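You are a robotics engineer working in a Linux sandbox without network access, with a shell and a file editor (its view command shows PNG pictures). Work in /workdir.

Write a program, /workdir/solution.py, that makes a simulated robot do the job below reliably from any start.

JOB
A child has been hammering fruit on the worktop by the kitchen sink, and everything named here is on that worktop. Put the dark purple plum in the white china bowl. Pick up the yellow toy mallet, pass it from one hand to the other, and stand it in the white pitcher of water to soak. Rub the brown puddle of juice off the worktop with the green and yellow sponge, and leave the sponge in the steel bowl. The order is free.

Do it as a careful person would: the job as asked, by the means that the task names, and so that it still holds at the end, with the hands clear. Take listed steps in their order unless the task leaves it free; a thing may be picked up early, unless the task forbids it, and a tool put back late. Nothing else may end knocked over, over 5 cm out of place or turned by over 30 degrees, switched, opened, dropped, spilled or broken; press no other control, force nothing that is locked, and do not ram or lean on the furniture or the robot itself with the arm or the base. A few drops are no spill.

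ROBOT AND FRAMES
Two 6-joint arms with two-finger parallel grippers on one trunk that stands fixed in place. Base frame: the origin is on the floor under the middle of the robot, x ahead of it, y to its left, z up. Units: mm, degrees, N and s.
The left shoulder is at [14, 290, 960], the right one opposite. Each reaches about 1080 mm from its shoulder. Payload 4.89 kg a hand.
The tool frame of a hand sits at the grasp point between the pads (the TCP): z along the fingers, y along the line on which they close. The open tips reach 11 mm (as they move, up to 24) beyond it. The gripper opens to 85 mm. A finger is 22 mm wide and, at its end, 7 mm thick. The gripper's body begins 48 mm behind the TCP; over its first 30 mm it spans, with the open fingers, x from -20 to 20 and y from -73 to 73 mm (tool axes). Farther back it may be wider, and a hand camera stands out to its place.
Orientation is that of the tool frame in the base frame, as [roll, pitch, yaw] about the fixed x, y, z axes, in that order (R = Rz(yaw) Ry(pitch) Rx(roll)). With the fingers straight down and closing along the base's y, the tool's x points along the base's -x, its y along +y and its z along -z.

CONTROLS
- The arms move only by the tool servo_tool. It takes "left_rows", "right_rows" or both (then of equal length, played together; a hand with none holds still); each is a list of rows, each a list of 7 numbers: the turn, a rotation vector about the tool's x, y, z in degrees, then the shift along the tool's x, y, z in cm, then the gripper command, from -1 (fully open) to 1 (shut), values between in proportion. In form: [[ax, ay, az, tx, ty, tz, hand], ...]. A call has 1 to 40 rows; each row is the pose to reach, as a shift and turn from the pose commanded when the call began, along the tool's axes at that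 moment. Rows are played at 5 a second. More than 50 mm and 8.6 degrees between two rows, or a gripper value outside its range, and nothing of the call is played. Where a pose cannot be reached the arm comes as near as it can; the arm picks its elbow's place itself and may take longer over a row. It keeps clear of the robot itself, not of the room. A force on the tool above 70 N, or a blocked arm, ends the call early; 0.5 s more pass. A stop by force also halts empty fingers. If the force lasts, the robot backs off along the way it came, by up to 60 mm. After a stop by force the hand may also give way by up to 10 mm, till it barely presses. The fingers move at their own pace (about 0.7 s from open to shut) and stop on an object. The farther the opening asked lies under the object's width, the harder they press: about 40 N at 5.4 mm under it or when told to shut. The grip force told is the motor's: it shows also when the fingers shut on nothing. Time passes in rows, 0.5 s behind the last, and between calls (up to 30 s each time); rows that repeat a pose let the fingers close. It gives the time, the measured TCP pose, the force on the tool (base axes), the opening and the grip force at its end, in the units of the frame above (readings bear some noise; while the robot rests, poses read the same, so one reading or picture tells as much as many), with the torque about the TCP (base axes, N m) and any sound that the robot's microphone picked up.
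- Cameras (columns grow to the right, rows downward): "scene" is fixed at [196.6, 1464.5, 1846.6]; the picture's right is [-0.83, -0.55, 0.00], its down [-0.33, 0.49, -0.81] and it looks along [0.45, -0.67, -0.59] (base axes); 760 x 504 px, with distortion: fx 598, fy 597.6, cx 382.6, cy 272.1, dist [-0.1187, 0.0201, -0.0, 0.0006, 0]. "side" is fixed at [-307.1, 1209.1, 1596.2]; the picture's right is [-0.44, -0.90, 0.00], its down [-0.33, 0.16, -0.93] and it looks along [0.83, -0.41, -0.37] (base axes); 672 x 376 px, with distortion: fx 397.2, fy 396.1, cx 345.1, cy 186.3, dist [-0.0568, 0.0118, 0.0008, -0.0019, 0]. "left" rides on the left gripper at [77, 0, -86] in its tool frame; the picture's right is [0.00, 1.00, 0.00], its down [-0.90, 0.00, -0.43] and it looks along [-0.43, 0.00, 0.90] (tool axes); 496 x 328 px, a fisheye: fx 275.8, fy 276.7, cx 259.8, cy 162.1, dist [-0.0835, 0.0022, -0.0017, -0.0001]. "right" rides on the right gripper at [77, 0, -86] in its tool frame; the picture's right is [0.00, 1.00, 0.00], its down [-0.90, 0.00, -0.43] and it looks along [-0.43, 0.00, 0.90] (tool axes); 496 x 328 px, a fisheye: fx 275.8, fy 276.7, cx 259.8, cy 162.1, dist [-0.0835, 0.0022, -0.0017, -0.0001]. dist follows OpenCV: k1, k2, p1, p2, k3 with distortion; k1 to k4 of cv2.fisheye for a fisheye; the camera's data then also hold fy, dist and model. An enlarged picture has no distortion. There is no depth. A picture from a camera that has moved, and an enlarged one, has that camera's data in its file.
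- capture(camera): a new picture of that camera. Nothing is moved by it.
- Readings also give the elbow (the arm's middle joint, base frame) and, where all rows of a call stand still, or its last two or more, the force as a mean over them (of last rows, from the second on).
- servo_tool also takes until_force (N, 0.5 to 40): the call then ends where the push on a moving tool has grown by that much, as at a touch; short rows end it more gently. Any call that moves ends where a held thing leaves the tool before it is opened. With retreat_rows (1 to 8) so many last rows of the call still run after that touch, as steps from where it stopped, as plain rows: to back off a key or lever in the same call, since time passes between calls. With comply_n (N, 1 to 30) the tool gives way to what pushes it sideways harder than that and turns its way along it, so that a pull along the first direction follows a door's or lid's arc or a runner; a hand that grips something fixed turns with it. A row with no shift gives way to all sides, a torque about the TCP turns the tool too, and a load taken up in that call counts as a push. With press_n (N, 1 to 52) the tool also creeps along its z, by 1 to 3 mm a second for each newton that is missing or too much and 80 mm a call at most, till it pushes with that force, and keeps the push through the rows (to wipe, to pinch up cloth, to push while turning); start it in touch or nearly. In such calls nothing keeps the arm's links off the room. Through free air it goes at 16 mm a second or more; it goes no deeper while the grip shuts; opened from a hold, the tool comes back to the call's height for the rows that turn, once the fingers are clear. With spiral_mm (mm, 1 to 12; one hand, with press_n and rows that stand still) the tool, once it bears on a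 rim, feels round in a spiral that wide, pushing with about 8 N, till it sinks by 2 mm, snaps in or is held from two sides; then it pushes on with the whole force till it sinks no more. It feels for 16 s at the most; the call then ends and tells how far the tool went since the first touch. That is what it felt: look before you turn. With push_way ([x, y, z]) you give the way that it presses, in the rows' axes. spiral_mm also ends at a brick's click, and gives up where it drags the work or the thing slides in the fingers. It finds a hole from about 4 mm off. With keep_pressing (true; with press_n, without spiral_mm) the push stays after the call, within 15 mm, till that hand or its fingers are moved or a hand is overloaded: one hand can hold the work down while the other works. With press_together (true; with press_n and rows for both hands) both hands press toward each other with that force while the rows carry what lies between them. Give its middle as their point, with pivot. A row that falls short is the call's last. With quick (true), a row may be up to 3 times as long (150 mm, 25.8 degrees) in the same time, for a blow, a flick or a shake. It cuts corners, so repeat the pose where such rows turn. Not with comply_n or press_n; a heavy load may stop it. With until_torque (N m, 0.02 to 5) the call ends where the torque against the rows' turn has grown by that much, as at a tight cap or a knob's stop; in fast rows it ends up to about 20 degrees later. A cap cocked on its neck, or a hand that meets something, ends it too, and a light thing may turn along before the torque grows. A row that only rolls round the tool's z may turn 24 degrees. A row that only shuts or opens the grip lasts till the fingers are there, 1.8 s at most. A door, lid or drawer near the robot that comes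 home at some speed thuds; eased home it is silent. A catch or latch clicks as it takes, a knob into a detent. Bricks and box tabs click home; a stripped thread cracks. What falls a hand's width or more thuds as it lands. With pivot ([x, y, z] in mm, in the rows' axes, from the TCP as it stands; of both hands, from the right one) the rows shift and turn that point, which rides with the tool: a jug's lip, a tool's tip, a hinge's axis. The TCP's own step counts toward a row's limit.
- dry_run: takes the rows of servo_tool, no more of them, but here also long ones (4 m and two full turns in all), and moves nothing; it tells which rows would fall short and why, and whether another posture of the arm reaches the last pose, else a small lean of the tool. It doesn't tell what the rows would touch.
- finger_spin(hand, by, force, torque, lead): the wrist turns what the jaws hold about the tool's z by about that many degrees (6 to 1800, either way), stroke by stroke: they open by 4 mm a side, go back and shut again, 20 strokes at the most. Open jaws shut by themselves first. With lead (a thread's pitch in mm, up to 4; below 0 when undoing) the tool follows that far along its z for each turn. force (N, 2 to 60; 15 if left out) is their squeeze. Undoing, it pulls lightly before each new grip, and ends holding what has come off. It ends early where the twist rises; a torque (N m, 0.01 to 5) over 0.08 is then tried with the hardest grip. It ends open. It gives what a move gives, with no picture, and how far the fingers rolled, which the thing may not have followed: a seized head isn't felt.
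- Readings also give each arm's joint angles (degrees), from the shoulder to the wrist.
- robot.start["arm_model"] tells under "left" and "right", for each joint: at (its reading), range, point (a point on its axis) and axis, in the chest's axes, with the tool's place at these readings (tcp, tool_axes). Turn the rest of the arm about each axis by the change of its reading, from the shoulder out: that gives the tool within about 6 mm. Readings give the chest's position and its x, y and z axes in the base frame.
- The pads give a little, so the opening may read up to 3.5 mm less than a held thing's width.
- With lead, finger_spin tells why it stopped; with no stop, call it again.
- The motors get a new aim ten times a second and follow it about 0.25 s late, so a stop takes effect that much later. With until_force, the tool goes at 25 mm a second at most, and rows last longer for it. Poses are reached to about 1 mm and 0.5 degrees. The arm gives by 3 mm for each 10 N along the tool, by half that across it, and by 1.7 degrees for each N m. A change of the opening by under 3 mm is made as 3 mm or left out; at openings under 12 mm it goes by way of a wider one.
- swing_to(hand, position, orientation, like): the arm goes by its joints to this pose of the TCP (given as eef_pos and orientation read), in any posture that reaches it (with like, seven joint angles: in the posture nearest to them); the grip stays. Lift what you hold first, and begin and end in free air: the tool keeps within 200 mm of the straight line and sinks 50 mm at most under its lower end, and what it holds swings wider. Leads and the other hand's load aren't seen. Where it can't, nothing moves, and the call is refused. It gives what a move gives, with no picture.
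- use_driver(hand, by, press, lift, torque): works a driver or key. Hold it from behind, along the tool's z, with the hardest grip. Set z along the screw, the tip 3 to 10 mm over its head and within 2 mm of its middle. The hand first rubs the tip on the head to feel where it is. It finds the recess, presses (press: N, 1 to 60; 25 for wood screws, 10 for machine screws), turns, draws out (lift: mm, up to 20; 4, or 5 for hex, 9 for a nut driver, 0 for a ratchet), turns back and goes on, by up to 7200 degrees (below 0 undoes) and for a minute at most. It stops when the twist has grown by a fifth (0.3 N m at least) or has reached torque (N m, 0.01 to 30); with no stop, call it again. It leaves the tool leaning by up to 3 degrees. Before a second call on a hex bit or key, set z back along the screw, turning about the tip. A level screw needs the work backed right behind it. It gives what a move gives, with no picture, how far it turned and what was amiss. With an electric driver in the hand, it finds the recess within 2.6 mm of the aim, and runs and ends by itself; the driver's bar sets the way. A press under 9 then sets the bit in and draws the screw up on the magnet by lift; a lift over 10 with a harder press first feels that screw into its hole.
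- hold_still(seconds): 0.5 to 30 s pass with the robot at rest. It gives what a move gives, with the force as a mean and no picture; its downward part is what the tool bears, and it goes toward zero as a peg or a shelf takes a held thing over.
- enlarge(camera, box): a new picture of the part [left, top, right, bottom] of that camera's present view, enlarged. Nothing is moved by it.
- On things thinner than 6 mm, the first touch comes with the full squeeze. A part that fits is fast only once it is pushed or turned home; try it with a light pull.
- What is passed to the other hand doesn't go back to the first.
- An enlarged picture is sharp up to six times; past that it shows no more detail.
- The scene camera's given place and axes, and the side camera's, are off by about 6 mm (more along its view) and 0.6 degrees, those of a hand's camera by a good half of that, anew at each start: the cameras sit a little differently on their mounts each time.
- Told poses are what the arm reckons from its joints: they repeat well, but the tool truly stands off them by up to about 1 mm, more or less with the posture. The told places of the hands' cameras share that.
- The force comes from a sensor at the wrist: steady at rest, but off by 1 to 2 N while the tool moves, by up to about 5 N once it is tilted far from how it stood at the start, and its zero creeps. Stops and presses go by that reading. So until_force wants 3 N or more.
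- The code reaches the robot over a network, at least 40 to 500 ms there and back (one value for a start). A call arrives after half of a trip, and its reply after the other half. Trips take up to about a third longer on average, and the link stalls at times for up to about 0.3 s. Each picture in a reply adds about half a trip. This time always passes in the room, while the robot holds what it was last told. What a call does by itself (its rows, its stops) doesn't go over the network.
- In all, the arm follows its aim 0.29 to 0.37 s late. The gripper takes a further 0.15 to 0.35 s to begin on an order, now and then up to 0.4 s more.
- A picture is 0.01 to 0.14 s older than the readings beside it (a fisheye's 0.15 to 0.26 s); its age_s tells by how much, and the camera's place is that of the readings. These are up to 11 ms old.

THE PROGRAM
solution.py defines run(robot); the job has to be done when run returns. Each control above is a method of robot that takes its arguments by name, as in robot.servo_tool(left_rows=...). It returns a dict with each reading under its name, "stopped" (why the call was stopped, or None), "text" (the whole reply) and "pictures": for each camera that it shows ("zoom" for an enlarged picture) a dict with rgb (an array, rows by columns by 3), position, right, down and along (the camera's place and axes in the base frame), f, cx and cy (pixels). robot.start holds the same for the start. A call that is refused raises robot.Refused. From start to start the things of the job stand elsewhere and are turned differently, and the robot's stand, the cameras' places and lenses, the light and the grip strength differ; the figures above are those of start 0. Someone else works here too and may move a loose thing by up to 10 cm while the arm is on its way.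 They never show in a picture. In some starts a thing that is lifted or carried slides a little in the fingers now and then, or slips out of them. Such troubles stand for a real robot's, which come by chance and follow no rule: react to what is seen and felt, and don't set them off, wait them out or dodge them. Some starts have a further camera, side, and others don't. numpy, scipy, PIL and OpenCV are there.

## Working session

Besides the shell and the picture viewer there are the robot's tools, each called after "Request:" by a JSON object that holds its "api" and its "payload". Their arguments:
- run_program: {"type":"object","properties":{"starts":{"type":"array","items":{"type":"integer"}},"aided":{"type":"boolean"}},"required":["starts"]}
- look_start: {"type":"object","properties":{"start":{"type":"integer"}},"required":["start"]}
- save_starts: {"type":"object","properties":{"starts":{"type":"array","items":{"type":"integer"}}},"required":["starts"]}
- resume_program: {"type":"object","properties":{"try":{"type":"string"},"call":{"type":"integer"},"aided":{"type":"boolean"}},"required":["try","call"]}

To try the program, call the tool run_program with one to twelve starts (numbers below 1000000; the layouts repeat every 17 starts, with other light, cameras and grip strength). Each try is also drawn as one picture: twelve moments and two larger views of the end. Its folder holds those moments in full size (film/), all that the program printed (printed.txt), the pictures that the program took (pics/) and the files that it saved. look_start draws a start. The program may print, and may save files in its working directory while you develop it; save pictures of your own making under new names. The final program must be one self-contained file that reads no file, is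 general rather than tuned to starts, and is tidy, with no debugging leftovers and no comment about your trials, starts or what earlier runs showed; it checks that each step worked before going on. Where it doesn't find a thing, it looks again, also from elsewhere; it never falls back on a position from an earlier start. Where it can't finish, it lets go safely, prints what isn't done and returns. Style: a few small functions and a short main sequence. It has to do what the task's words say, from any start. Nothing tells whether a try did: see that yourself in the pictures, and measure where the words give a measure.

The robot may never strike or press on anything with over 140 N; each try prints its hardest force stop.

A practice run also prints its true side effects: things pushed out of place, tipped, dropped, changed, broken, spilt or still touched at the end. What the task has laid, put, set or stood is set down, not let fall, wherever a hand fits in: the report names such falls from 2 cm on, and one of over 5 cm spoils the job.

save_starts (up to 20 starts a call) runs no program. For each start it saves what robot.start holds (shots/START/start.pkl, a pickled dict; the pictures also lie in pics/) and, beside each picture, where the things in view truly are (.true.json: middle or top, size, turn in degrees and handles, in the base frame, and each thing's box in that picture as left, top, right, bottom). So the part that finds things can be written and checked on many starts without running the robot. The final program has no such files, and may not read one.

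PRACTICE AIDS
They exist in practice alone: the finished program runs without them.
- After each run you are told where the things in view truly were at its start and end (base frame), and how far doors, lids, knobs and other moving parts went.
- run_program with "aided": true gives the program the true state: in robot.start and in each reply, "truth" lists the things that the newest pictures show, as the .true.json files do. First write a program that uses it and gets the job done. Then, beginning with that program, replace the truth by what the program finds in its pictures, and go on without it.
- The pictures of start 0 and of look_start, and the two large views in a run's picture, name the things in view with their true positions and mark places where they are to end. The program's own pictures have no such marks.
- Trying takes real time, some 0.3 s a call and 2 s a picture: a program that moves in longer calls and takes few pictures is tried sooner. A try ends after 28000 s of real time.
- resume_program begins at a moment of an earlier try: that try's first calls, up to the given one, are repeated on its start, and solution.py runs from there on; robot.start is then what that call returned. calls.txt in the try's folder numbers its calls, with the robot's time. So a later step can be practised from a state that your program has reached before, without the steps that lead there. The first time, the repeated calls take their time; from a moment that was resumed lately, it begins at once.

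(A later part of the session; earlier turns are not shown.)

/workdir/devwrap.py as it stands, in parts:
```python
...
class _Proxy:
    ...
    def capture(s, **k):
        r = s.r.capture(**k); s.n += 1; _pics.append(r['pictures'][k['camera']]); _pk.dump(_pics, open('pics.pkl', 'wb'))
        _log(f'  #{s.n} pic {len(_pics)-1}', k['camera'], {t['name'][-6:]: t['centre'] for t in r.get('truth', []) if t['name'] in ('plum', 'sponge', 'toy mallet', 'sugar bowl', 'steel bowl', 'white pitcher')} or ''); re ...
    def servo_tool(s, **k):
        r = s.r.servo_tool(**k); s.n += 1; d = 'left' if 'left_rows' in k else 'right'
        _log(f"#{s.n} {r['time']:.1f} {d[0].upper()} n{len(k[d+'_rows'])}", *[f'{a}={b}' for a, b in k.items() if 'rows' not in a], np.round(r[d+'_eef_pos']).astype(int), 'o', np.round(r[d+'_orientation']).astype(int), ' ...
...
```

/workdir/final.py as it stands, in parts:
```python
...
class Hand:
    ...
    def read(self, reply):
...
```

Request:
{"api": "resume_program", "payload": {"try": "016_start80", "call": 11, "aided": true}}

```text
start 80: the program ran to its end; ended at 69 s after 33 calls; force stops 0; side effects: none; picture: runs/020_start80/film.png
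truly, at the start (base frame, mm): plum middle [558.0, 290.0, 840.0], turned 30.0 degrees; sugar bowl middle [681.0, 197.0, 863.0], turned 158.0 degrees; toy mallet middle [590.0, -177.0, 832.0], turned -56.0 degrees; white pitcher middle [842.0, -12.0, 905.0], turned -99.0 degrees; appliance stand middle [820.0, 1135.0, 1087.0], turned -90.0 degrees; sponge middle [909.0, -177.0, 836.0]; steel bowl middle [890.0, 180.0, 856.0], turned -90.0 degrees
truly, at the end (base frame, mm): plum middle [558.0, 291.0, 840.0], turned 31.0 degrees; sugar bowl middle [681.0, 197.0, 863.0], turned 158.0 degrees; toy mallet middle [590.0, -177.0, 832.0], turned -56.0 degrees; white pitcher middle [842.0, -12.0, 905.0], turned -99.0 degrees; appliance stand middle [820.0, 1135.0, 1087.0], turned -90.0 degrees; sponge middle [909.0, -177.0, 836.0]; steel bowl middle [890.0, 180.0, 856.0], turned -90.0 degrees; dishwasher program dial middle [498.0, -45.0, 697.0], turned to 0.0 degrees (shut 0.0, open 240.0); sink cupboard right door middle [519.0, 413.0, 422.0], turned to 0.0 degrees (shut 0.0, open 100.0)
truly, parts that move: dishwasher program dial turns from 0 (shut) to 240 (open) degrees: 0 at the start, 0 to 0 on the way, 0 at the end; sink cupboard right door turns from 0 (shut) to 100 (open) degrees: 0 at the start, 0 to 0 on the way, 0 at the end
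41.5 41.3 0.2 41.3 0.5 
40.8 41.3 0.1 41.3 0.0 
40.1 40.9 0.4 40.9 0.3 
39.4 40.2 2.1 40.2 1.6 
40.8 40.9 0.0 40.9 0.5 
39.4 40.2 1.0 40.2 1.3 
38.7 38.8 0.1 38.5 0.1 the held thing left the tool; 
40.1 40.2 0.1 40.2 0.1 
38.7 38.5 0.0 38.5 0.1 
38.2 38.5 0.0 38.5 0.1 
40.1 40.2 0.0 40.2 0.1
```

```bash
cd /workdir && cat > solution.py <<'E'
import cv2
def run(robot):
    def f(o):
        robot.servo_tool(left_rows=[[0]*6+[1-(o+4)/42.5]]*2)
        r = robot.servo_tool(left_rows=[[0]*6+[1-o/42.5]]*3)
        print('  ', o, r['left_finger_gap'], r['left_gripper_force'], (r['stopped'] or '')[30:60])
    def turn(a, dz=0):
        robot.servo_tool(left_rows=[[0]*6+[1-56/42.5]]*2)
        r = robot.servo_tool(left_rows=[[0,0,a,0,0,dz,1-56/42.5]]*3); print('yaw', r['left_orientation'][2], [(t['centre'],t['size'],t['yaw'],t['tilt']) for t in r['truth'] if t['name']=='plum'] if 'truth' in r else '')
        robot.capture(camera='left')
    turn(20)
    for o in (40.1, 38.7, 37.7, 38.7): f(o)
    turn(-20)
    for o in (40.1, 39.4, 38.7, 37.7, 38.7, 36.5): f(o)
    turn(20)
    for o in (40.1, 38.7): f(o)
    turn(-20)
    for o in (38.7,): f(o)
E
```

```text
(no output)
```

Request:
{"api": "resume_program", "payload": {"try": "016_start80", "call": 11, "aided": true}}

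```text
start 80: the program ran to its end; ended at 77 s after 38 calls; force stops 0; side effects: plum broken; picture: runs/021_start80/film.png
truly, at the start (base frame, mm): plum middle [558.0, 290.0, 840.0], turned 30.0 degrees; sugar bowl middle [681.0, 197.0, 863.0], turned 158.0 degrees; toy mallet middle [590.0, -177.0, 832.0], turned -56.0 degrees; white pitcher middle [842.0, -12.0, 905.0], turned -99.0 degrees; appliance stand middle [820.0, 1135.0, 1087.0], turned -90.0 degrees; sponge middle [909.0, -177.0, 836.0]; steel bowl middle [890.0, 180.0, 856.0], turned -90.0 degrees
truly, at the end (base frame, mm): plum middle [559.0, 291.0, 840.0], turned 29.0 degrees; sugar bowl middle [681.0, 197.0, 863.0], turned 158.0 degrees; toy mallet middle [590.0, -177.0, 832.0], turned -56.0 degrees; white pitcher middle [842.0, -12.0, 905.0], turned -99.0 degrees; appliance stand middle [820.0, 1135.0, 1087.0], turned -90.0 degrees; sponge middle [909.0, -177.0, 836.0]; steel bowl middle [890.0, 180.0, 856.0], turned -90.0 degrees; dishwasher program dial middle [498.0, -45.0, 697.0], turned to 0.0 degrees (shut 0.0, open 240.0); sink cupboard right door middle [519.0, 413.0, 422.0], turned to 0.0 degrees (shut 0.0, open 100.0)
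truly, parts that move: dishwasher program dial turns from 0 (shut) to 240 (open) degrees: 0 at the start, 0 to 0 on the way, 0 at the end; sink cupboard right door turns from 0 (shut) to 100 (open) degrees: 0 at the start, 0 to 0 on the way, 0 at the end
yaw 160.3 [([558.0, 290.0, 840.0], [42.0, 42.0, 39.0], 30.0, 0)]
   40.1 40.2 3.8 
   38.7 40.2 4.4 
   37.7 42.0 1.3 the held thing left the tool; 
   38.7 38.8 0.0 
yaw -180.0 [([559.0, 292.0, 840.0], [42.0, 42.0, 39.0], 29.0, 0)]
   40.1 39.9 0.0 
   39.4 39.9 0.0 
   38.7 38.8 0.0 
   37.7 38.1 0.5 
   38.7 39.2 0.0 
   36.5 37.1 1.7 
yaw 159.7 [([559.0, 291.0, 840.0], [42.0, 42.0, 39.0], 29.0, 0)]
   40.1 40.9 0.1 
   38.7 38.8 0.1 
yaw -180.0 [([559.0, 291.0, 840.0], [42.0, 42.0, 39.0], 29.0, 0)]
   38.7 38.8 0.1
```

```bash
cd /workdir && ls runs/021_start80/pics | head -20; python3 - <<'E'
import glob,cv2,numpy as np
fs=sorted(glob.glob('runs/021_start80/pics/*left.png'))
print(fs)
ims=[cv2.resize(cv2.imread(f)[120:300,160:360],None,fx=2,fy=2,interpolation=cv2.INTER_CUBIC) for f in fs[-4:]]
im=np.hstack(ims); cv2.imwrite('v/a.png',np.uint8(255*(im/255.)**.6))
E
```

```text
019_left.json
019_left.png
033_left.json
033_left.png
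052_left.json
052_left.png
061_left.json
061_left.png
['runs/021_start80/pics/019_left.png', 'runs/021_start80/pics/033_left.png', 'runs/021_start80/pics/052_left.png', 'runs/021_start80/pics/061_left.png']
```

View /workdir/v/a.png

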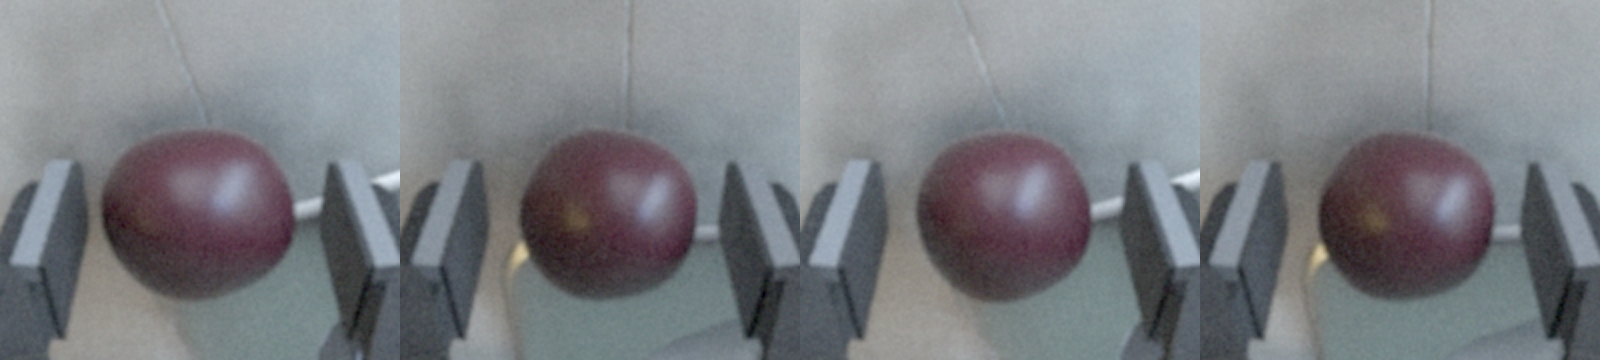

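```bash
cd /workdir; grep -n '^#1[12] ' runs/016_start74/log.txt runs/016_start82/log.txt | cut -c1-170; cat > solution.py <<'E'
def run(robot):
    def f(o):
        robot.servo_tool(left_rows=[[0]*6+[1-(o+4)/42.5]]*2)
        r = robot.servo_tool(left_rows=[[0]*6+[1-o/42.5]]*3)
        return f"{o}: {r['left_finger_gap']}/{r['left_gripper_force']}{' STOP' if r['stopped'] else ''} |"
    def turn(a, dz=0):
        robot.servo_tool(left_rows=[[0]*6+[1-56/42.5]]*2)
        r = robot.servo_tool(left_rows=[[0,0,a,0,0,dz,1-56/42.5]]*3); print('yaw', r['left_orientation'][2])
    print(*[f(o) for o in (40.1, 38.7, 37.7, 36.7, 38.7)])
    turn(24)
    print(*[f(o) for o in (40.1, 38.7, 37.7, 36.7, 38.7, 35.5, 38.7)])
E
```

```text
runs/016_start74/log.txt:20:#11 22.3 L n4 until_force=4 [645  -8 850] o [-180    0 -120] F [-0.1  0.   0.4] gap 70.5 gf 0.2  
runs/016_start74/log.txt:21:#12 24.4 L n3 [645  -8 851] o [-180    0 -120] F [ 0.1 -0.2  1.3] gap 40.9 gf 4.4  
runs/016_start82/log.txt:20:#11 20.6 L n4 until_force=4 [572 175 850] o [ 180    0 -180] F [0.  0.  0.4] gap 70.4 gf 0.0  
runs/016_start82/log.txt:21:#12 22.7 L n3 [572 175 851] o [ 180    0 -180] F [ 0.1 -0.2  1.4] gap 40.8 gf 4.8  
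```

Request:
{"api": "resume_program", "payload": {"try": "016_start74", "call": 11}}

```text
start 74: the program ran to its end; ended at 71 s after 26 calls; force stops 0; side effects: plum is still touched; picture: runs/022_start74/film.png
truly, at the start (base frame, mm): plum middle [647.0, -10.0, 840.0], turned 112.0 degrees; sugar bowl middle [682.0, 123.0, 863.0], turned -95.0 degrees; toy mallet middle [585.0, -219.0, 832.0], turned 78.0 degrees; white pitcher middle [931.0, -75.0, 905.0], turned 88.0 degrees; appliance stand middle [820.0, 1085.0, 1087.0], turned -90.0 degrees; sponge middle [914.0, -213.0, 836.0]; steel bowl middle [890.0, 130.0, 856.0], turned -90.0 degrees
truly, at the end (base frame, mm): plum middle [645.0, -8.0, 840.0], turned 110.0 degrees; sugar bowl middle [682.0, 123.0, 863.0], turned -95.0 degrees; toy mallet middle [585.0, -219.0, 832.0], turned 78.0 degrees; white pitcher middle [931.0, -75.0, 905.0], turned 88.0 degrees; appliance stand middle [820.0, 1085.0, 1087.0], turned -90.0 degrees; sponge middle [914.0, -213.0, 836.0]; steel bowl middle [890.0, 130.0, 856.0], turned -90.0 degrees; dishwasher program dial middle [498.0, -95.0, 697.0], turned to 0.0 degrees (shut 0.0, open 240.0); still water bottle middle [1075.0, 10.0, 945.0], turned -90.0 degrees; hand wash bottle middle [1050.0, -160.0, 940.0], turned -103.0 degrees; hob left ring key middle [710.0, -450.0, 825.0], slid to -0.0 (shut 0.0, open 2.0); still water bottle middle [1075.0, 100.0, 945.0], turned -90.0 degrees
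truly, parts that move: dishwasher program dial turns from 0 (shut) to 240 (open) degrees: 0 at the start, 0 to 0 on the way, 0 at the end; hob left ring key slides from 0 (shut) to 2 (open) mm: -0 at the start, -0 to -0 on the way, -0 at the end
40.1: 41.6/2.7 STOP | 38.7: 40.9/5.3 STOP | 37.7: 40.1/4.3 | 36.7: 39.1/7.7 | 38.7: 40.5/4.1 |
yaw -143.9
40.1: 40.9/0.2 | 38.7: 40.1/2.5 | 37.7: 39.5/3.8 | 36.7: 39.1/6.0 | 38.7: 39.5/3.6 | 35.5: 38.8/9.1 | 38.7: 40.1/2.7 |
```

Request:
{"api": "resume_program", "payload": {"try": "016_start82", "call": 11}}

```text
start 82: the program ran to its end; ended at 67 s after 26 calls; force stops 0; side effects: plum is still touched; picture: runs/023_start82/film.png
truly, at the start (base frame, mm): plum middle [573.0, 173.0, 840.0], turned 106.0 degrees; sugar bowl middle [725.0, 146.0, 863.0], turned -63.0 degrees; toy mallet middle [601.0, -365.0, 832.0], turned -25.0 degrees; white pitcher middle [838.0, -89.0, 905.0], turned 31.0 degrees; appliance stand middle [870.0, 1085.0, 1087.0], turned -90.0 degrees; sponge middle [761.0, -248.0, 836.0]; steel bowl middle [907.0, 150.0, 856.0], turned 1.0 degrees
truly, at the end (base frame, mm): plum middle [573.0, 174.0, 840.0], turned 105.0 degrees; sugar bowl middle [725.0, 146.0, 863.0], turned -63.0 degrees; toy mallet middle [601.0, -365.0, 832.0], turned -25.0 degrees; white pitcher middle [838.0, -89.0, 905.0], turned 31.0 degrees; appliance stand middle [870.0, 1085.0, 1087.0], turned -90.0 degrees; sponge middle [761.0, -248.0, 836.0]; steel bowl middle [907.0, 150.0, 856.0], turned 1.0 degrees; dishwasher program dial middle [548.0, -95.0, 697.0], turned to 0.0 degrees (shut 0.0, open 240.0)
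truly, parts that move: dishwasher program dial turns from 0 (shut) to 240 (open) degrees: 0 at the start, 0 to 0 on the way, 0 at the end
40.1: 41.6/2.6 | 38.7: 40.8/5.4 | 37.7: 40.4/8.1 | 36.7: 40.0/9.8 | 38.7: 41.2/4.4 |
yaw 156.3
40.1: 40.4/0.0 | 38.7: 39.2/1.3 | 37.7: 39.2/1.9 | 36.7: 38.4/3.9 | 38.7: 39.6/1.3 | 35.5: 38.0/6.5 | 38.7: 39.6/1.1 |
```

```bash
cd /workdir && python3 - <<'E'
import glob,re
for run in sorted(glob.glob('runs/01[456]_*')):
    L=open(run+'/log.txt').read().split('\n'); o={}
    for l in L:
        m=re.search(r' ([LR]) n.*gap ([\d.]+) gf ([\d.]+)',l)
        if m and 20<float(m[2])<27 and float(m[3])>5: o.setdefault(m[1],(float(m[2]),float(m[3])))
    print(run[14:],o.get('R'),o.get('L'),end=' | ')
E
echo; grep -h '^#12 \|^#14 ' runs/01[56]_*/log.txt | grep ' n3 ' | sed 's/.*n3 //; s/o \[.*\] F/F/' | cut -c1-70 | paste - - 
```

```text
34 (24.1, 34.7) (24.1, 36.8) | 35 (24.0, 32.5) (23.7, 33.0) | 38 (23.8, 18.9) (23.8, 20.1) | 40 (23.6, 37.5) (23.6, 35.2) | 42 (23.9, 16.2) (23.7, 18.3) | 44 (23.7, 29.6) (23.9, 30.6) | 48 (23.6, 36.9) (23.6, 36.5) | 50 (23.7, 32.5) (23.7, 33.8) | 53 (24.0, 22.2) (23.7, 22.2) | 54 (23.7, 39.9) (24.1, 35.1) | 56 (23.9, 38.0) (23.9, 35.9) | 57 (23.9, 28.4) (23.9, 29.3) | 58 (24.0, 35.1) (23.6, 41.8) | 60 (23.6, 24.0) (23.6, 23.7) | 62 (24.0, 33.8) (23.5, 32.1) | 63 (23.6, 23.5) (23.6, 25.4) | 64 (24.0, 24.1) (23.5, 24.1) | 65 (23.9, 26.6) (23.9, 28.5) | 66 (24.0, 24.1) (24.0, 23.6) | 67 (23.6, 35.0) (23.6, 32.4) | 68 (24.0, 31.6) (23.6, 30.8) | 69 (23.7, 29.3) (23.7, 31.5) | 71 (24.0, 18.7) (23.5, 18.6) | 72 (24.0, 32.7) (24.0, 30.7) | 74 (23.6, 21.2) (23.6, 22.1) | 75 (24.0, 27.6) (23.5, 26.4) | 76 (23.6, 32.9) (24.0, 31.6) | 77 (24.1, 19.7) (23.7, 19.1) | 78 (23.6, 37.8) (23.9, 35.0) | 80 (24.1, 36.7) (23.4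, 35.0) | 82 (24.0, 24.4) (23.6, 24.0) | 84 (23.9, 17.7) (23.7, 17.3) | 
[536 301 850] F [-0.1  0.   3.4] gap 39.9 gf 5.9  	[523 165 850] F [ 0.7 -0.8  0.5] gap 38.4 gf 2.8  
[598 285 851] F [0.  0.5 1.7] gap 40.3 gf 6.9  	[651 -10 850] F [-0.2  0.3  0.6] gap 38.4 gf 2.4  
[517 480 851] F [-0.5 -0.7  3.3] gap 40.0 gf 6.9  	[470 463 851] F [-0.5  0.4  3.5] gap 40.0 gf 7.0  
[502 304 851] F [-0.6  0.4  1.3] gap 39.7 gf 5.6  	[558 289 850] F [ 0.2 -0.3 -0.1] gap 38.8 gf 3.1  
[532 318 850] F [-0.2  0.2  0.5] gap 40.0 gf 7.7  	[575 174 851] F [0.3 0.1 0.9] gap 40.3 gf 7.0  
[473 324 851] F [ 0.4 -0.1  0.8] gap 40.0 gf 7.2  	[586 253 850] F [-0.1 -0.1  0.4] gap 39.6 gf 9.6  
[556 377 851] F [-0.2 -0.6  3. ] gap 40.4 gf 4.3  	[549 147 850] F [-0.1  0.   1.7] gap 40.7 gf 6.1  
[516 164 850] F [-0.1 -0.1  0.9] gap 39.2 gf 1.7  	[516 164 850] F [ 0.1 -0.4  1.1] gap 38.5 gf 3.4  
[683  14 850] F [-0.2  0.3  0.3] gap 38.8 gf 1.6  	[683  14 851] F [0.2 0.  0.8] gap 38.1 gf 3.5  
[645  -8 851] F [ 0.1 -0.2  1.3] gap 40.9 gf 4.4  	[517 480 850] F [0.  0.1 1. ] gap 40.7 gf 4.5  
[508 283 851] F [0.  0.6 2.5] gap 40.8 gf 6.2  	[472 464 849] F [0.5 0.6 0.9] gap 40.7 gf 3.9  
[561 365 850] F [0.  0.  1.6] gap 40.0 gf 4.0  	[560 291 850] F [0.7 0.6 0.6] gap 39.5 gf 2.2  
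[561 291 850] F [ 0.7  0.4 -0.2] gap 37.4 gf 0.1 stopped in row 3 (lef	[572 175 851] F [ 0.1 -0.2  1.4] gap 40.8 gf 4.8  
[590 252 851] F [-0.3 -0.7  0.7] gap 40.7 gf 3.6  	
```

```bash
cd /workdir && cat > solution.py <<'E'
def run(robot):
    def f(o, wide=None):
        robot.servo_tool(left_rows=[[0]*6+[1-(wide or o+4)/42.5]]*2)
        r = robot.servo_tool(left_rows=[[0]*6+[1-o/42.5]]*3)
        return f"{o}: {r['left_finger_gap']}/{r['left_gripper_force']}{' STOP' if r['stopped'] else ''} |"
    def move(o, *ps):
        r = robot.servo_tool(left_rows=[[0,0,0,*p,1-o/42.5] for p in ps]); print(r['left_eef_pos'], r['left_finger_gap'], r['left_gripper_force'], r['stopped'])
    print(f(37, 70))
    move(37, (0,0,-2), (0,-3,-2), (0,-6,-2), (0,-6,-1), (0,-6,0), (0,-6,0))
    print(*[f(o) for o in (38.7, 37.7, 37, 38.7, 37.7, 37)], *[f(o, 70) for o in (38.5, 37, 37, 36)])
E
```

```text
(no output)
```

Request:
{"api": "resume_program", "payload": {"try": "016_start80", "call": 11}}

```text
start 80: the program ran to its end; ended at 60 s after 23 calls; force stops 0; side effects: plum is still touched; picture: runs/024_start80/film.png
truly, at the start (base frame, mm): plum middle [558.0, 290.0, 840.0], turned 30.0 degrees; sugar bowl middle [681.0, 197.0, 863.0], turned 158.0 degrees; toy mallet middle [590.0, -177.0, 832.0], turned -56.0 degrees; white pitcher middle [842.0, -12.0, 905.0], turned -99.0 degrees; appliance stand middle [820.0, 1135.0, 1087.0], turned -90.0 degrees; sponge middle [909.0, -177.0, 836.0]; steel bowl middle [890.0, 180.0, 856.0], turned -90.0 degrees
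truly, at the end (base frame, mm): plum middle [558.0, 231.0, 840.0], turned 36.0 degrees; sugar bowl middle [681.0, 197.0, 863.0], turned 158.0 degrees; toy mallet middle [590.0, -177.0, 832.0], turned -56.0 degrees; white pitcher middle [842.0, -12.0, 905.0], turned -99.0 degrees; appliance stand middle [820.0, 1135.0, 1087.0], turned -90.0 degrees; sponge middle [909.0, -177.0, 836.0]; steel bowl middle [890.0, 180.0, 856.0], turned -90.0 degrees; dishwasher program dial middle [498.0, -45.0, 697.0], turned to 0.0 degrees (shut 0.0, open 240.0)
truly, parts that move: dishwasher program dial turns from 0 (shut) to 240 (open) degrees: 0 at the start, 0 to 0 on the way, 0 at the end; sink cupboard right door turns from 0 (shut) to 100 (open) degrees: 0 at the start, 0 to 0 on the way, 0 at the end
37: 38.8/6.2 |
[560.7, 231.2, 850.8] 38.5 5.5 None
38.7: 39.2/2.0 | 37.7: 38.1/5.7 | 37: 38.1/5.9 | 38.7: 39.5/0.6 | 37.7: 38.8/2.6 | 37: 38.1/6.0 | 38.5: 39.2/1.8 | 37: 38.5/4.2 | 37: 38.5/3.9 | 36: 38.1/5.8 |
```

```bash
cd /workdir && cat > solution.py <<'E'
def run(robot):
    def go(o, *ps):
        r = robot.servo_tool(left_rows=[[0,0,0,*p,1-o/42.5] for p in ps])
        return f"{r['left_finger_gap']}/{r['left_gripper_force']}{' STOP' if r['stopped'] else ''}"
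    Z=(0,0,0); y=0
    for k,off in enumerate((-.3,.2,-.2,.1,-.1,.3,0,-.2,.2,0,-.1,.1)):
        go(70,*[(0,off-y,0)]*3); y=off
        a=go(38,Z,Z,Z); b=go(35,Z,Z,Z); go(70,Z,Z,Z); print(off,a,b)
        if 'STOP' in a+b: break
E
```

```text
(no output)
```

Request:
{"api": "resume_program", "payload": {"try": "016_start80", "call": 11}}

```text
start 80: the program ran to its end; ended at 43 s after 12 calls; force stops 0; side effects: plum broken; picture: runs/025_start80/film.png
truly, at the start (base frame, mm): plum middle [558.0, 290.0, 840.0], turned 30.0 degrees; sugar bowl middle [681.0, 197.0, 863.0], turned 158.0 degrees; toy mallet middle [590.0, -177.0, 832.0], turned -56.0 degrees; white pitcher middle [842.0, -12.0, 905.0], turned -99.0 degrees; appliance stand middle [820.0, 1135.0, 1087.0], turned -90.0 degrees; sponge middle [909.0, -177.0, 836.0]; steel bowl middle [890.0, 180.0, 856.0], turned -90.0 degrees
truly, at the end (base frame, mm): plum middle [557.0, 289.0, 840.0], turned 37.0 degrees; sugar bowl middle [681.0, 197.0, 863.0], turned 158.0 degrees; toy mallet middle [590.0, -177.0, 832.0], turned -56.0 degrees; white pitcher middle [842.0, -12.0, 905.0], turned -99.0 degrees; appliance stand middle [820.0, 1135.0, 1087.0], turned -90.0 degrees; sponge middle [909.0, -177.0, 836.0]; steel bowl middle [890.0, 180.0, 856.0], turned -90.0 degrees; dishwasher program dial middle [498.0, -45.0, 697.0], turned to 0.0 degrees (shut 0.0, open 240.0); sink cupboard right door middle [519.0, 413.0, 422.0], turned to 0.0 degrees (shut 0.0, open 100.0)
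truly, parts that move: dishwasher program dial turns from 0 (shut) to 240 (open) degrees: 0 at the start, 0 to 0 on the way, 0 at the end; sink cupboard right door turns from 0 (shut) to 100 (open) degrees: 0 at the start, 0 to 0 on the way, 0 at the end
-0.3 39.2/5.4 38.5/10.5
0.2 39.2/2.1 37.4/10.7
-0.2 38.8/1.5 37.1/0.2 STOP
```

```bash
cd /workdir && cat > solution.py <<'E'
def run(robot):
    def go(o, *ps, a=0):
        r = robot.servo_tool(left_rows=[[0,0,a*(i+1)/len(ps),*p,1-o/42.5] for i,p in enumerate(ps)])
        return f"{r['left_finger_gap']}/{r['left_gripper_force']}/{r['left_ft_force'][2]}{' STOP' if r['stopped'] else ''}"
    Z=(0,0,0); y=0
    go(70,*[(0,0,-4)]*2); go(70,*[Z]*5,a=-90); go(70,(.2,-.2,2),(.2,-.2,4),(.2,-.2,4))
    for k,off in enumerate((-.3,.2,-.2,.1,-.1,.3,0,-.2,.2,0)):
        go(70,*[(0,off-y,0)]*3); y=off
        a=go(38,Z,Z,Z); b=go(35,Z,Z,Z); go(70,Z,Z,Z); print(off,a,b)
        if 'STOP' in a+b: break
E
```

```text
(no output)
```

Request:
{"api": "resume_program", "payload": {"try": "016_start80", "call": 11}}

```text
start 80: the program ran to its end; ended at 31 s after 7 calls; force stops 0; side effects: plum broken; picture: runs/026_start80/film.png
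truly, at the start (base frame, mm): plum middle [558.0, 290.0, 840.0], turned 30.0 degrees; sugar bowl middle [681.0, 197.0, 863.0], turned 158.0 degrees; toy mallet middle [590.0, -177.0, 832.0], turned -56.0 degrees; white pitcher middle [842.0, -12.0, 905.0], turned -99.0 degrees; appliance stand middle [820.0, 1135.0, 1087.0], turned -90.0 degrees; sponge middle [909.0, -177.0, 836.0]; steel bowl middle [890.0, 180.0, 856.0], turned -90.0 degrees
truly, at the end (base frame, mm): plum middle [566.0, 292.0, 840.0], turned 35.0 degrees; sugar bowl middle [681.0, 197.0, 863.0], turned 158.0 degrees; toy mallet middle [590.0, -177.0, 832.0], turned -56.0 degrees; white pitcher middle [842.0, -12.0, 905.0], turned -99.0 degrees; appliance stand middle [820.0, 1135.0, 1087.0], turned -90.0 degrees; sponge middle [909.0, -177.0, 836.0]; steel bowl middle [890.0, 180.0, 856.0], turned -90.0 degrees; dishwasher program dial middle [498.0, -45.0, 697.0], turned to 0.0 degrees (shut 0.0, open 240.0); sink cupboard right door middle [519.0, 413.0, 422.0], turned to 0.0 degrees (shut 0.0, open 100.0)
truly, parts that move: dishwasher program dial turns from 0 (shut) to 240 (open) degrees: 0 at the start, 0 to 0 on the way, 0 at the end; sink cupboard right door turns from 0 (shut) to 100 (open) degrees: 0 at the start, 0 to 0 on the way, 0 at the end
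-0.3 38.1/0.1/-0.2 STOP 35.7/4.5/0.3
```

```bash
cd /workdir && cat > solution.py <<'E'
def run(robot):
    def go(o, *ps, a=0):
        r = robot.servo_tool(left_rows=[[0,0,a*(i+1)/len(ps),*p,1-o/42.5] for i,p in enumerate(ps)])
        t=[t['centre'] for t in r.get('truth',[]) if t['name']=='plum']
        return f"{r['left_finger_gap']}/{r['left_gripper_force']}/{r['left_ft_force'][2]}{' STOP' if r['stopped'] else ''} {t}", r['left_eef_pos'], t
    Z=(0,0,0)
    _,p,_=go(70,Z)
    for k,off in enumerate((-.3,.2,-.2,.1,-.1,.3,0,-.2,.2,0,.1,-.1,0,0)):
        _,p,_=go(70,*[((p[0]-560)/10,(290-p[1])/10+off,(p[2]-844)/10)]*3)
        a,p,t=go(37,*[(0,0,-.35*(i+1)) for i in range(6)]); print(off,a,p)
        if 'STOP' in a: break
        q=robot.capture(camera='left'); t=[t['centre'] for t in q['truth'] if t['name']=='plum'][0]
        _,p,_=go(37,*[((t[0]-558)/10,(290-t[1])/10,(t[2]-842)/10)]*3)
        _,p,_=go(70,Z,Z,Z)
E
```

```text
(no output)
```

Request:
{"api": "resume_program", "payload": {"try": "016_start80", "call": 11, "aided": true}}

```text
start 80: the program ran to its end; ended at 68 s after 33 calls; force stops 0; side effects: plum broken; picture: runs/027_start80/film.png
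truly, at the start (base frame, mm): plum middle [558.0, 290.0, 840.0], turned 30.0 degrees; sugar bowl middle [681.0, 197.0, 863.0], turned 158.0 degrees; toy mallet middle [590.0, -177.0, 832.0], turned -56.0 degrees; white pitcher middle [842.0, -12.0, 905.0], turned -99.0 degrees; appliance stand middle [820.0, 1135.0, 1087.0], turned -90.0 degrees; sponge middle [909.0, -177.0, 836.0]; steel bowl middle [890.0, 180.0, 856.0], turned -90.0 degrees
truly, at the end (base frame, mm): plum middle [559.0, 291.0, 840.0], turned 37.0 degrees; sugar bowl middle [681.0, 197.0, 863.0], turned 158.0 degrees; toy mallet middle [590.0, -177.0, 832.0], turned -56.0 degrees; white pitcher middle [842.0, -12.0, 905.0], turned -99.0 degrees; appliance stand middle [820.0, 1135.0, 1087.0], turned -90.0 degrees; sponge middle [909.0, -177.0, 836.0]; steel bowl middle [890.0, 180.0, 856.0], turned -90.0 degrees; dishwasher program dial middle [498.0, -45.0, 697.0], turned to 0.0 degrees (shut 0.0, open 240.0)
truly, parts that move: dishwasher program dial turns from 0 (shut) to 240 (open) degrees: 0 at the start, 0 to 0 on the way, 0 at the end; sink cupboard right door turns from 0 (shut) to 100 (open) degrees: 0 at the start, 0 to 0 on the way, 0 at the end
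-0.3 38.8/6.3/-1.3 [[559.0, 287.0, 855.0]] [559.8, 287.1, 865.5]
0.2 38.8/4.5/-0.5 [[557.0, 292.0, 855.0]] [560.4, 292.1, 864.3]
-0.2 38.1/3.5/-0.8 [[559.0, 288.0, 855.0]] [560.1, 288.0, 864.8]
0.1 37.4/5.6/-1.2 [[558.0, 291.0, 854.0]] [559.9, 291.1, 865.0]
-0.1 38.1/2.7/-0.9 [[558.0, 289.0, 856.0]] [560.5, 288.9, 865.5]
0.3 38.1/3.1/0.1 [[558.0, 293.0, 854.0]] [560.2, 292.9, 865.4]
0 46.5/0.1/-0.5 STOP [[559.0, 290.0, 840.0]] [560.5, 289.9, 864.8]
```

```bash
cd /workdir && cat > solution.py <<'E'
def run(robot):
    def go(o, *ps, a=0):
        r = robot.servo_tool(left_rows=[[0,0,a*(i+1)/len(ps),*p,1-o/42.5] for i,p in enumerate(ps)])
        return f"{r['left_finger_gap']}/{r['left_gripper_force']}{' STOP' if r['stopped'] else ''}"
    Z=(0,0,0); y=0
    go(70,Z,Z); print(go(37,Z,Z,Z)); go(37,(0,0,-2), (0,-3,-2), (0,-6,-2), (0,-6,-1), (0,-6,0), (0,-6,0)); go(70,Z,Z,Z)
    out=[]
    for k,off in enumerate((-.3,.2,-.2,.1,-.1,.3,0,-.2,.2,0,-.1,.1,0,.2,-.2,0)):
        go(70,*[(0,off-y,0)]*2); y=off
        a=go(38,Z,Z,Z); b=go(35,Z,Z,Z); go(70,Z); out+=[a,b,'|']
        if 'STOP' in a+b: break
    print(*out)
E
```

```text
(no output)
```

Request:
{"api": "resume_program", "payload": {"try": "016_start80", "call": 11}}

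```text
start 80: the program ran to its end; ended at 41 s after 12 calls; force stops 0; side effects: plum broken; picture: runs/028_start80/film.png
truly, at the start (base frame, mm): plum middle [558.0, 290.0, 840.0], turned 30.0 degrees; sugar bowl middle [681.0, 197.0, 863.0], turned 158.0 degrees; toy mallet middle [590.0, -177.0, 832.0], turned -56.0 degrees; white pitcher middle [842.0, -12.0, 905.0], turned -99.0 degrees; appliance stand middle [820.0, 1135.0, 1087.0], turned -90.0 degrees; sponge middle [909.0, -177.0, 836.0]; steel bowl middle [890.0, 180.0, 856.0], turned -90.0 degrees
truly, at the end (base frame, mm): plum middle [558.0, 233.0, 840.0], turned 37.0 degrees; sugar bowl middle [681.0, 197.0, 863.0], turned 158.0 degrees; toy mallet middle [590.0, -177.0, 832.0], turned -56.0 degrees; white pitcher middle [842.0, -12.0, 905.0], turned -99.0 degrees; appliance stand middle [820.0, 1135.0, 1087.0], turned -90.0 degrees; sponge middle [909.0, -177.0, 836.0]; steel bowl middle [890.0, 180.0, 856.0], turned -90.0 degrees; dishwasher program dial middle [498.0, -45.0, 697.0], turned to 0.0 degrees (shut 0.0, open 240.0)
truly, parts that move: dishwasher program dial turns from 0 (shut) to 240 (open) degrees: 0 at the start, 0 to 0 on the way, 0 at the end; sink cupboard right door turns from 0 (shut) to 100 (open) degrees: 0 at the start, 0 to 0 on the way, 0 at the end
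38.8/6.2
39.2/2.5 37.4/9.9 | 38.8/0.8 36.8/0.0 STOP |
```

```bash
cd /workdir && cat > solution.py <<'E'
def run(robot):
    def go(o, *ps, a=0):
        r = robot.servo_tool(left_rows=[[0,0,a*(i+1)/len(ps),*p,1-o/42.5] for i,p in enumerate(ps)])
        return f"{r['left_finger_gap']}/{r['left_gripper_force']}{' STOP' if r['stopped'] else ''}"
    Z=(0,0,0); y=0
    go(70,Z,Z,Z,a=28)
    out=[]
    for k,off in enumerate((-.3,.2,-.2,.1,-.1,.3,0,-.2,.2,0,-.1,.1,0,.2,-.2,0)):
        go(70,*[(0,off-y,0)]*2); y=off
        a=go(38,Z,Z,Z); go(70,Z); out+=[a,'|']
        if 'STOP' in a: break
    print(*out)
E
```

```text
(no output)
```

Request:
{"api": "resume_program", "payload": {"try": "016_start80", "call": 11}}

```text
start 80: the program ran to its end; ended at 26 s after 4 calls; force stops 0; side effects: none; picture: runs/029_start80/film.png
truly, at the start (base frame, mm): plum middle [558.0, 290.0, 840.0], turned 30.0 degrees; sugar bowl middle [681.0, 197.0, 863.0], turned 158.0 degrees; toy mallet middle [590.0, -177.0, 832.0], turned -56.0 degrees; white pitcher middle [842.0, -12.0, 905.0], turned -99.0 degrees; appliance stand middle [820.0, 1135.0, 1087.0], turned -90.0 degrees; sponge middle [909.0, -177.0, 836.0]; steel bowl middle [890.0, 180.0, 856.0], turned -90.0 degrees
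truly, at the end (base frame, mm): plum middle [557.0, 289.0, 840.0], turned 30.0 degrees; sugar bowl middle [681.0, 197.0, 863.0], turned 158.0 degrees; toy mallet middle [590.0, -177.0, 832.0], turned -56.0 degrees; white pitcher middle [842.0, -12.0, 905.0], turned -99.0 degrees; appliance stand middle [820.0, 1135.0, 1087.0], turned -90.0 degrees; sponge middle [909.0, -177.0, 836.0]; steel bowl middle [890.0, 180.0, 856.0], turned -90.0 degrees; dishwasher program dial middle [498.0, -45.0, 697.0], turned to 0.0 degrees (shut 0.0, open 240.0); sink cupboard right door middle [519.0, 413.0, 422.0], turned to 0.0 degrees (shut 0.0, open 100.0)
truly, parts that move: dishwasher program dial turns from 0 (shut) to 240 (open) degrees: 0 at the start, 0 to 0 on the way, 0 at the end; sink cupboard right door turns from 0 (shut) to 100 (open) degrees: 0 at the start, 0 to 0 on the way, 0 at the end
39.5/1.1 STOP |
```

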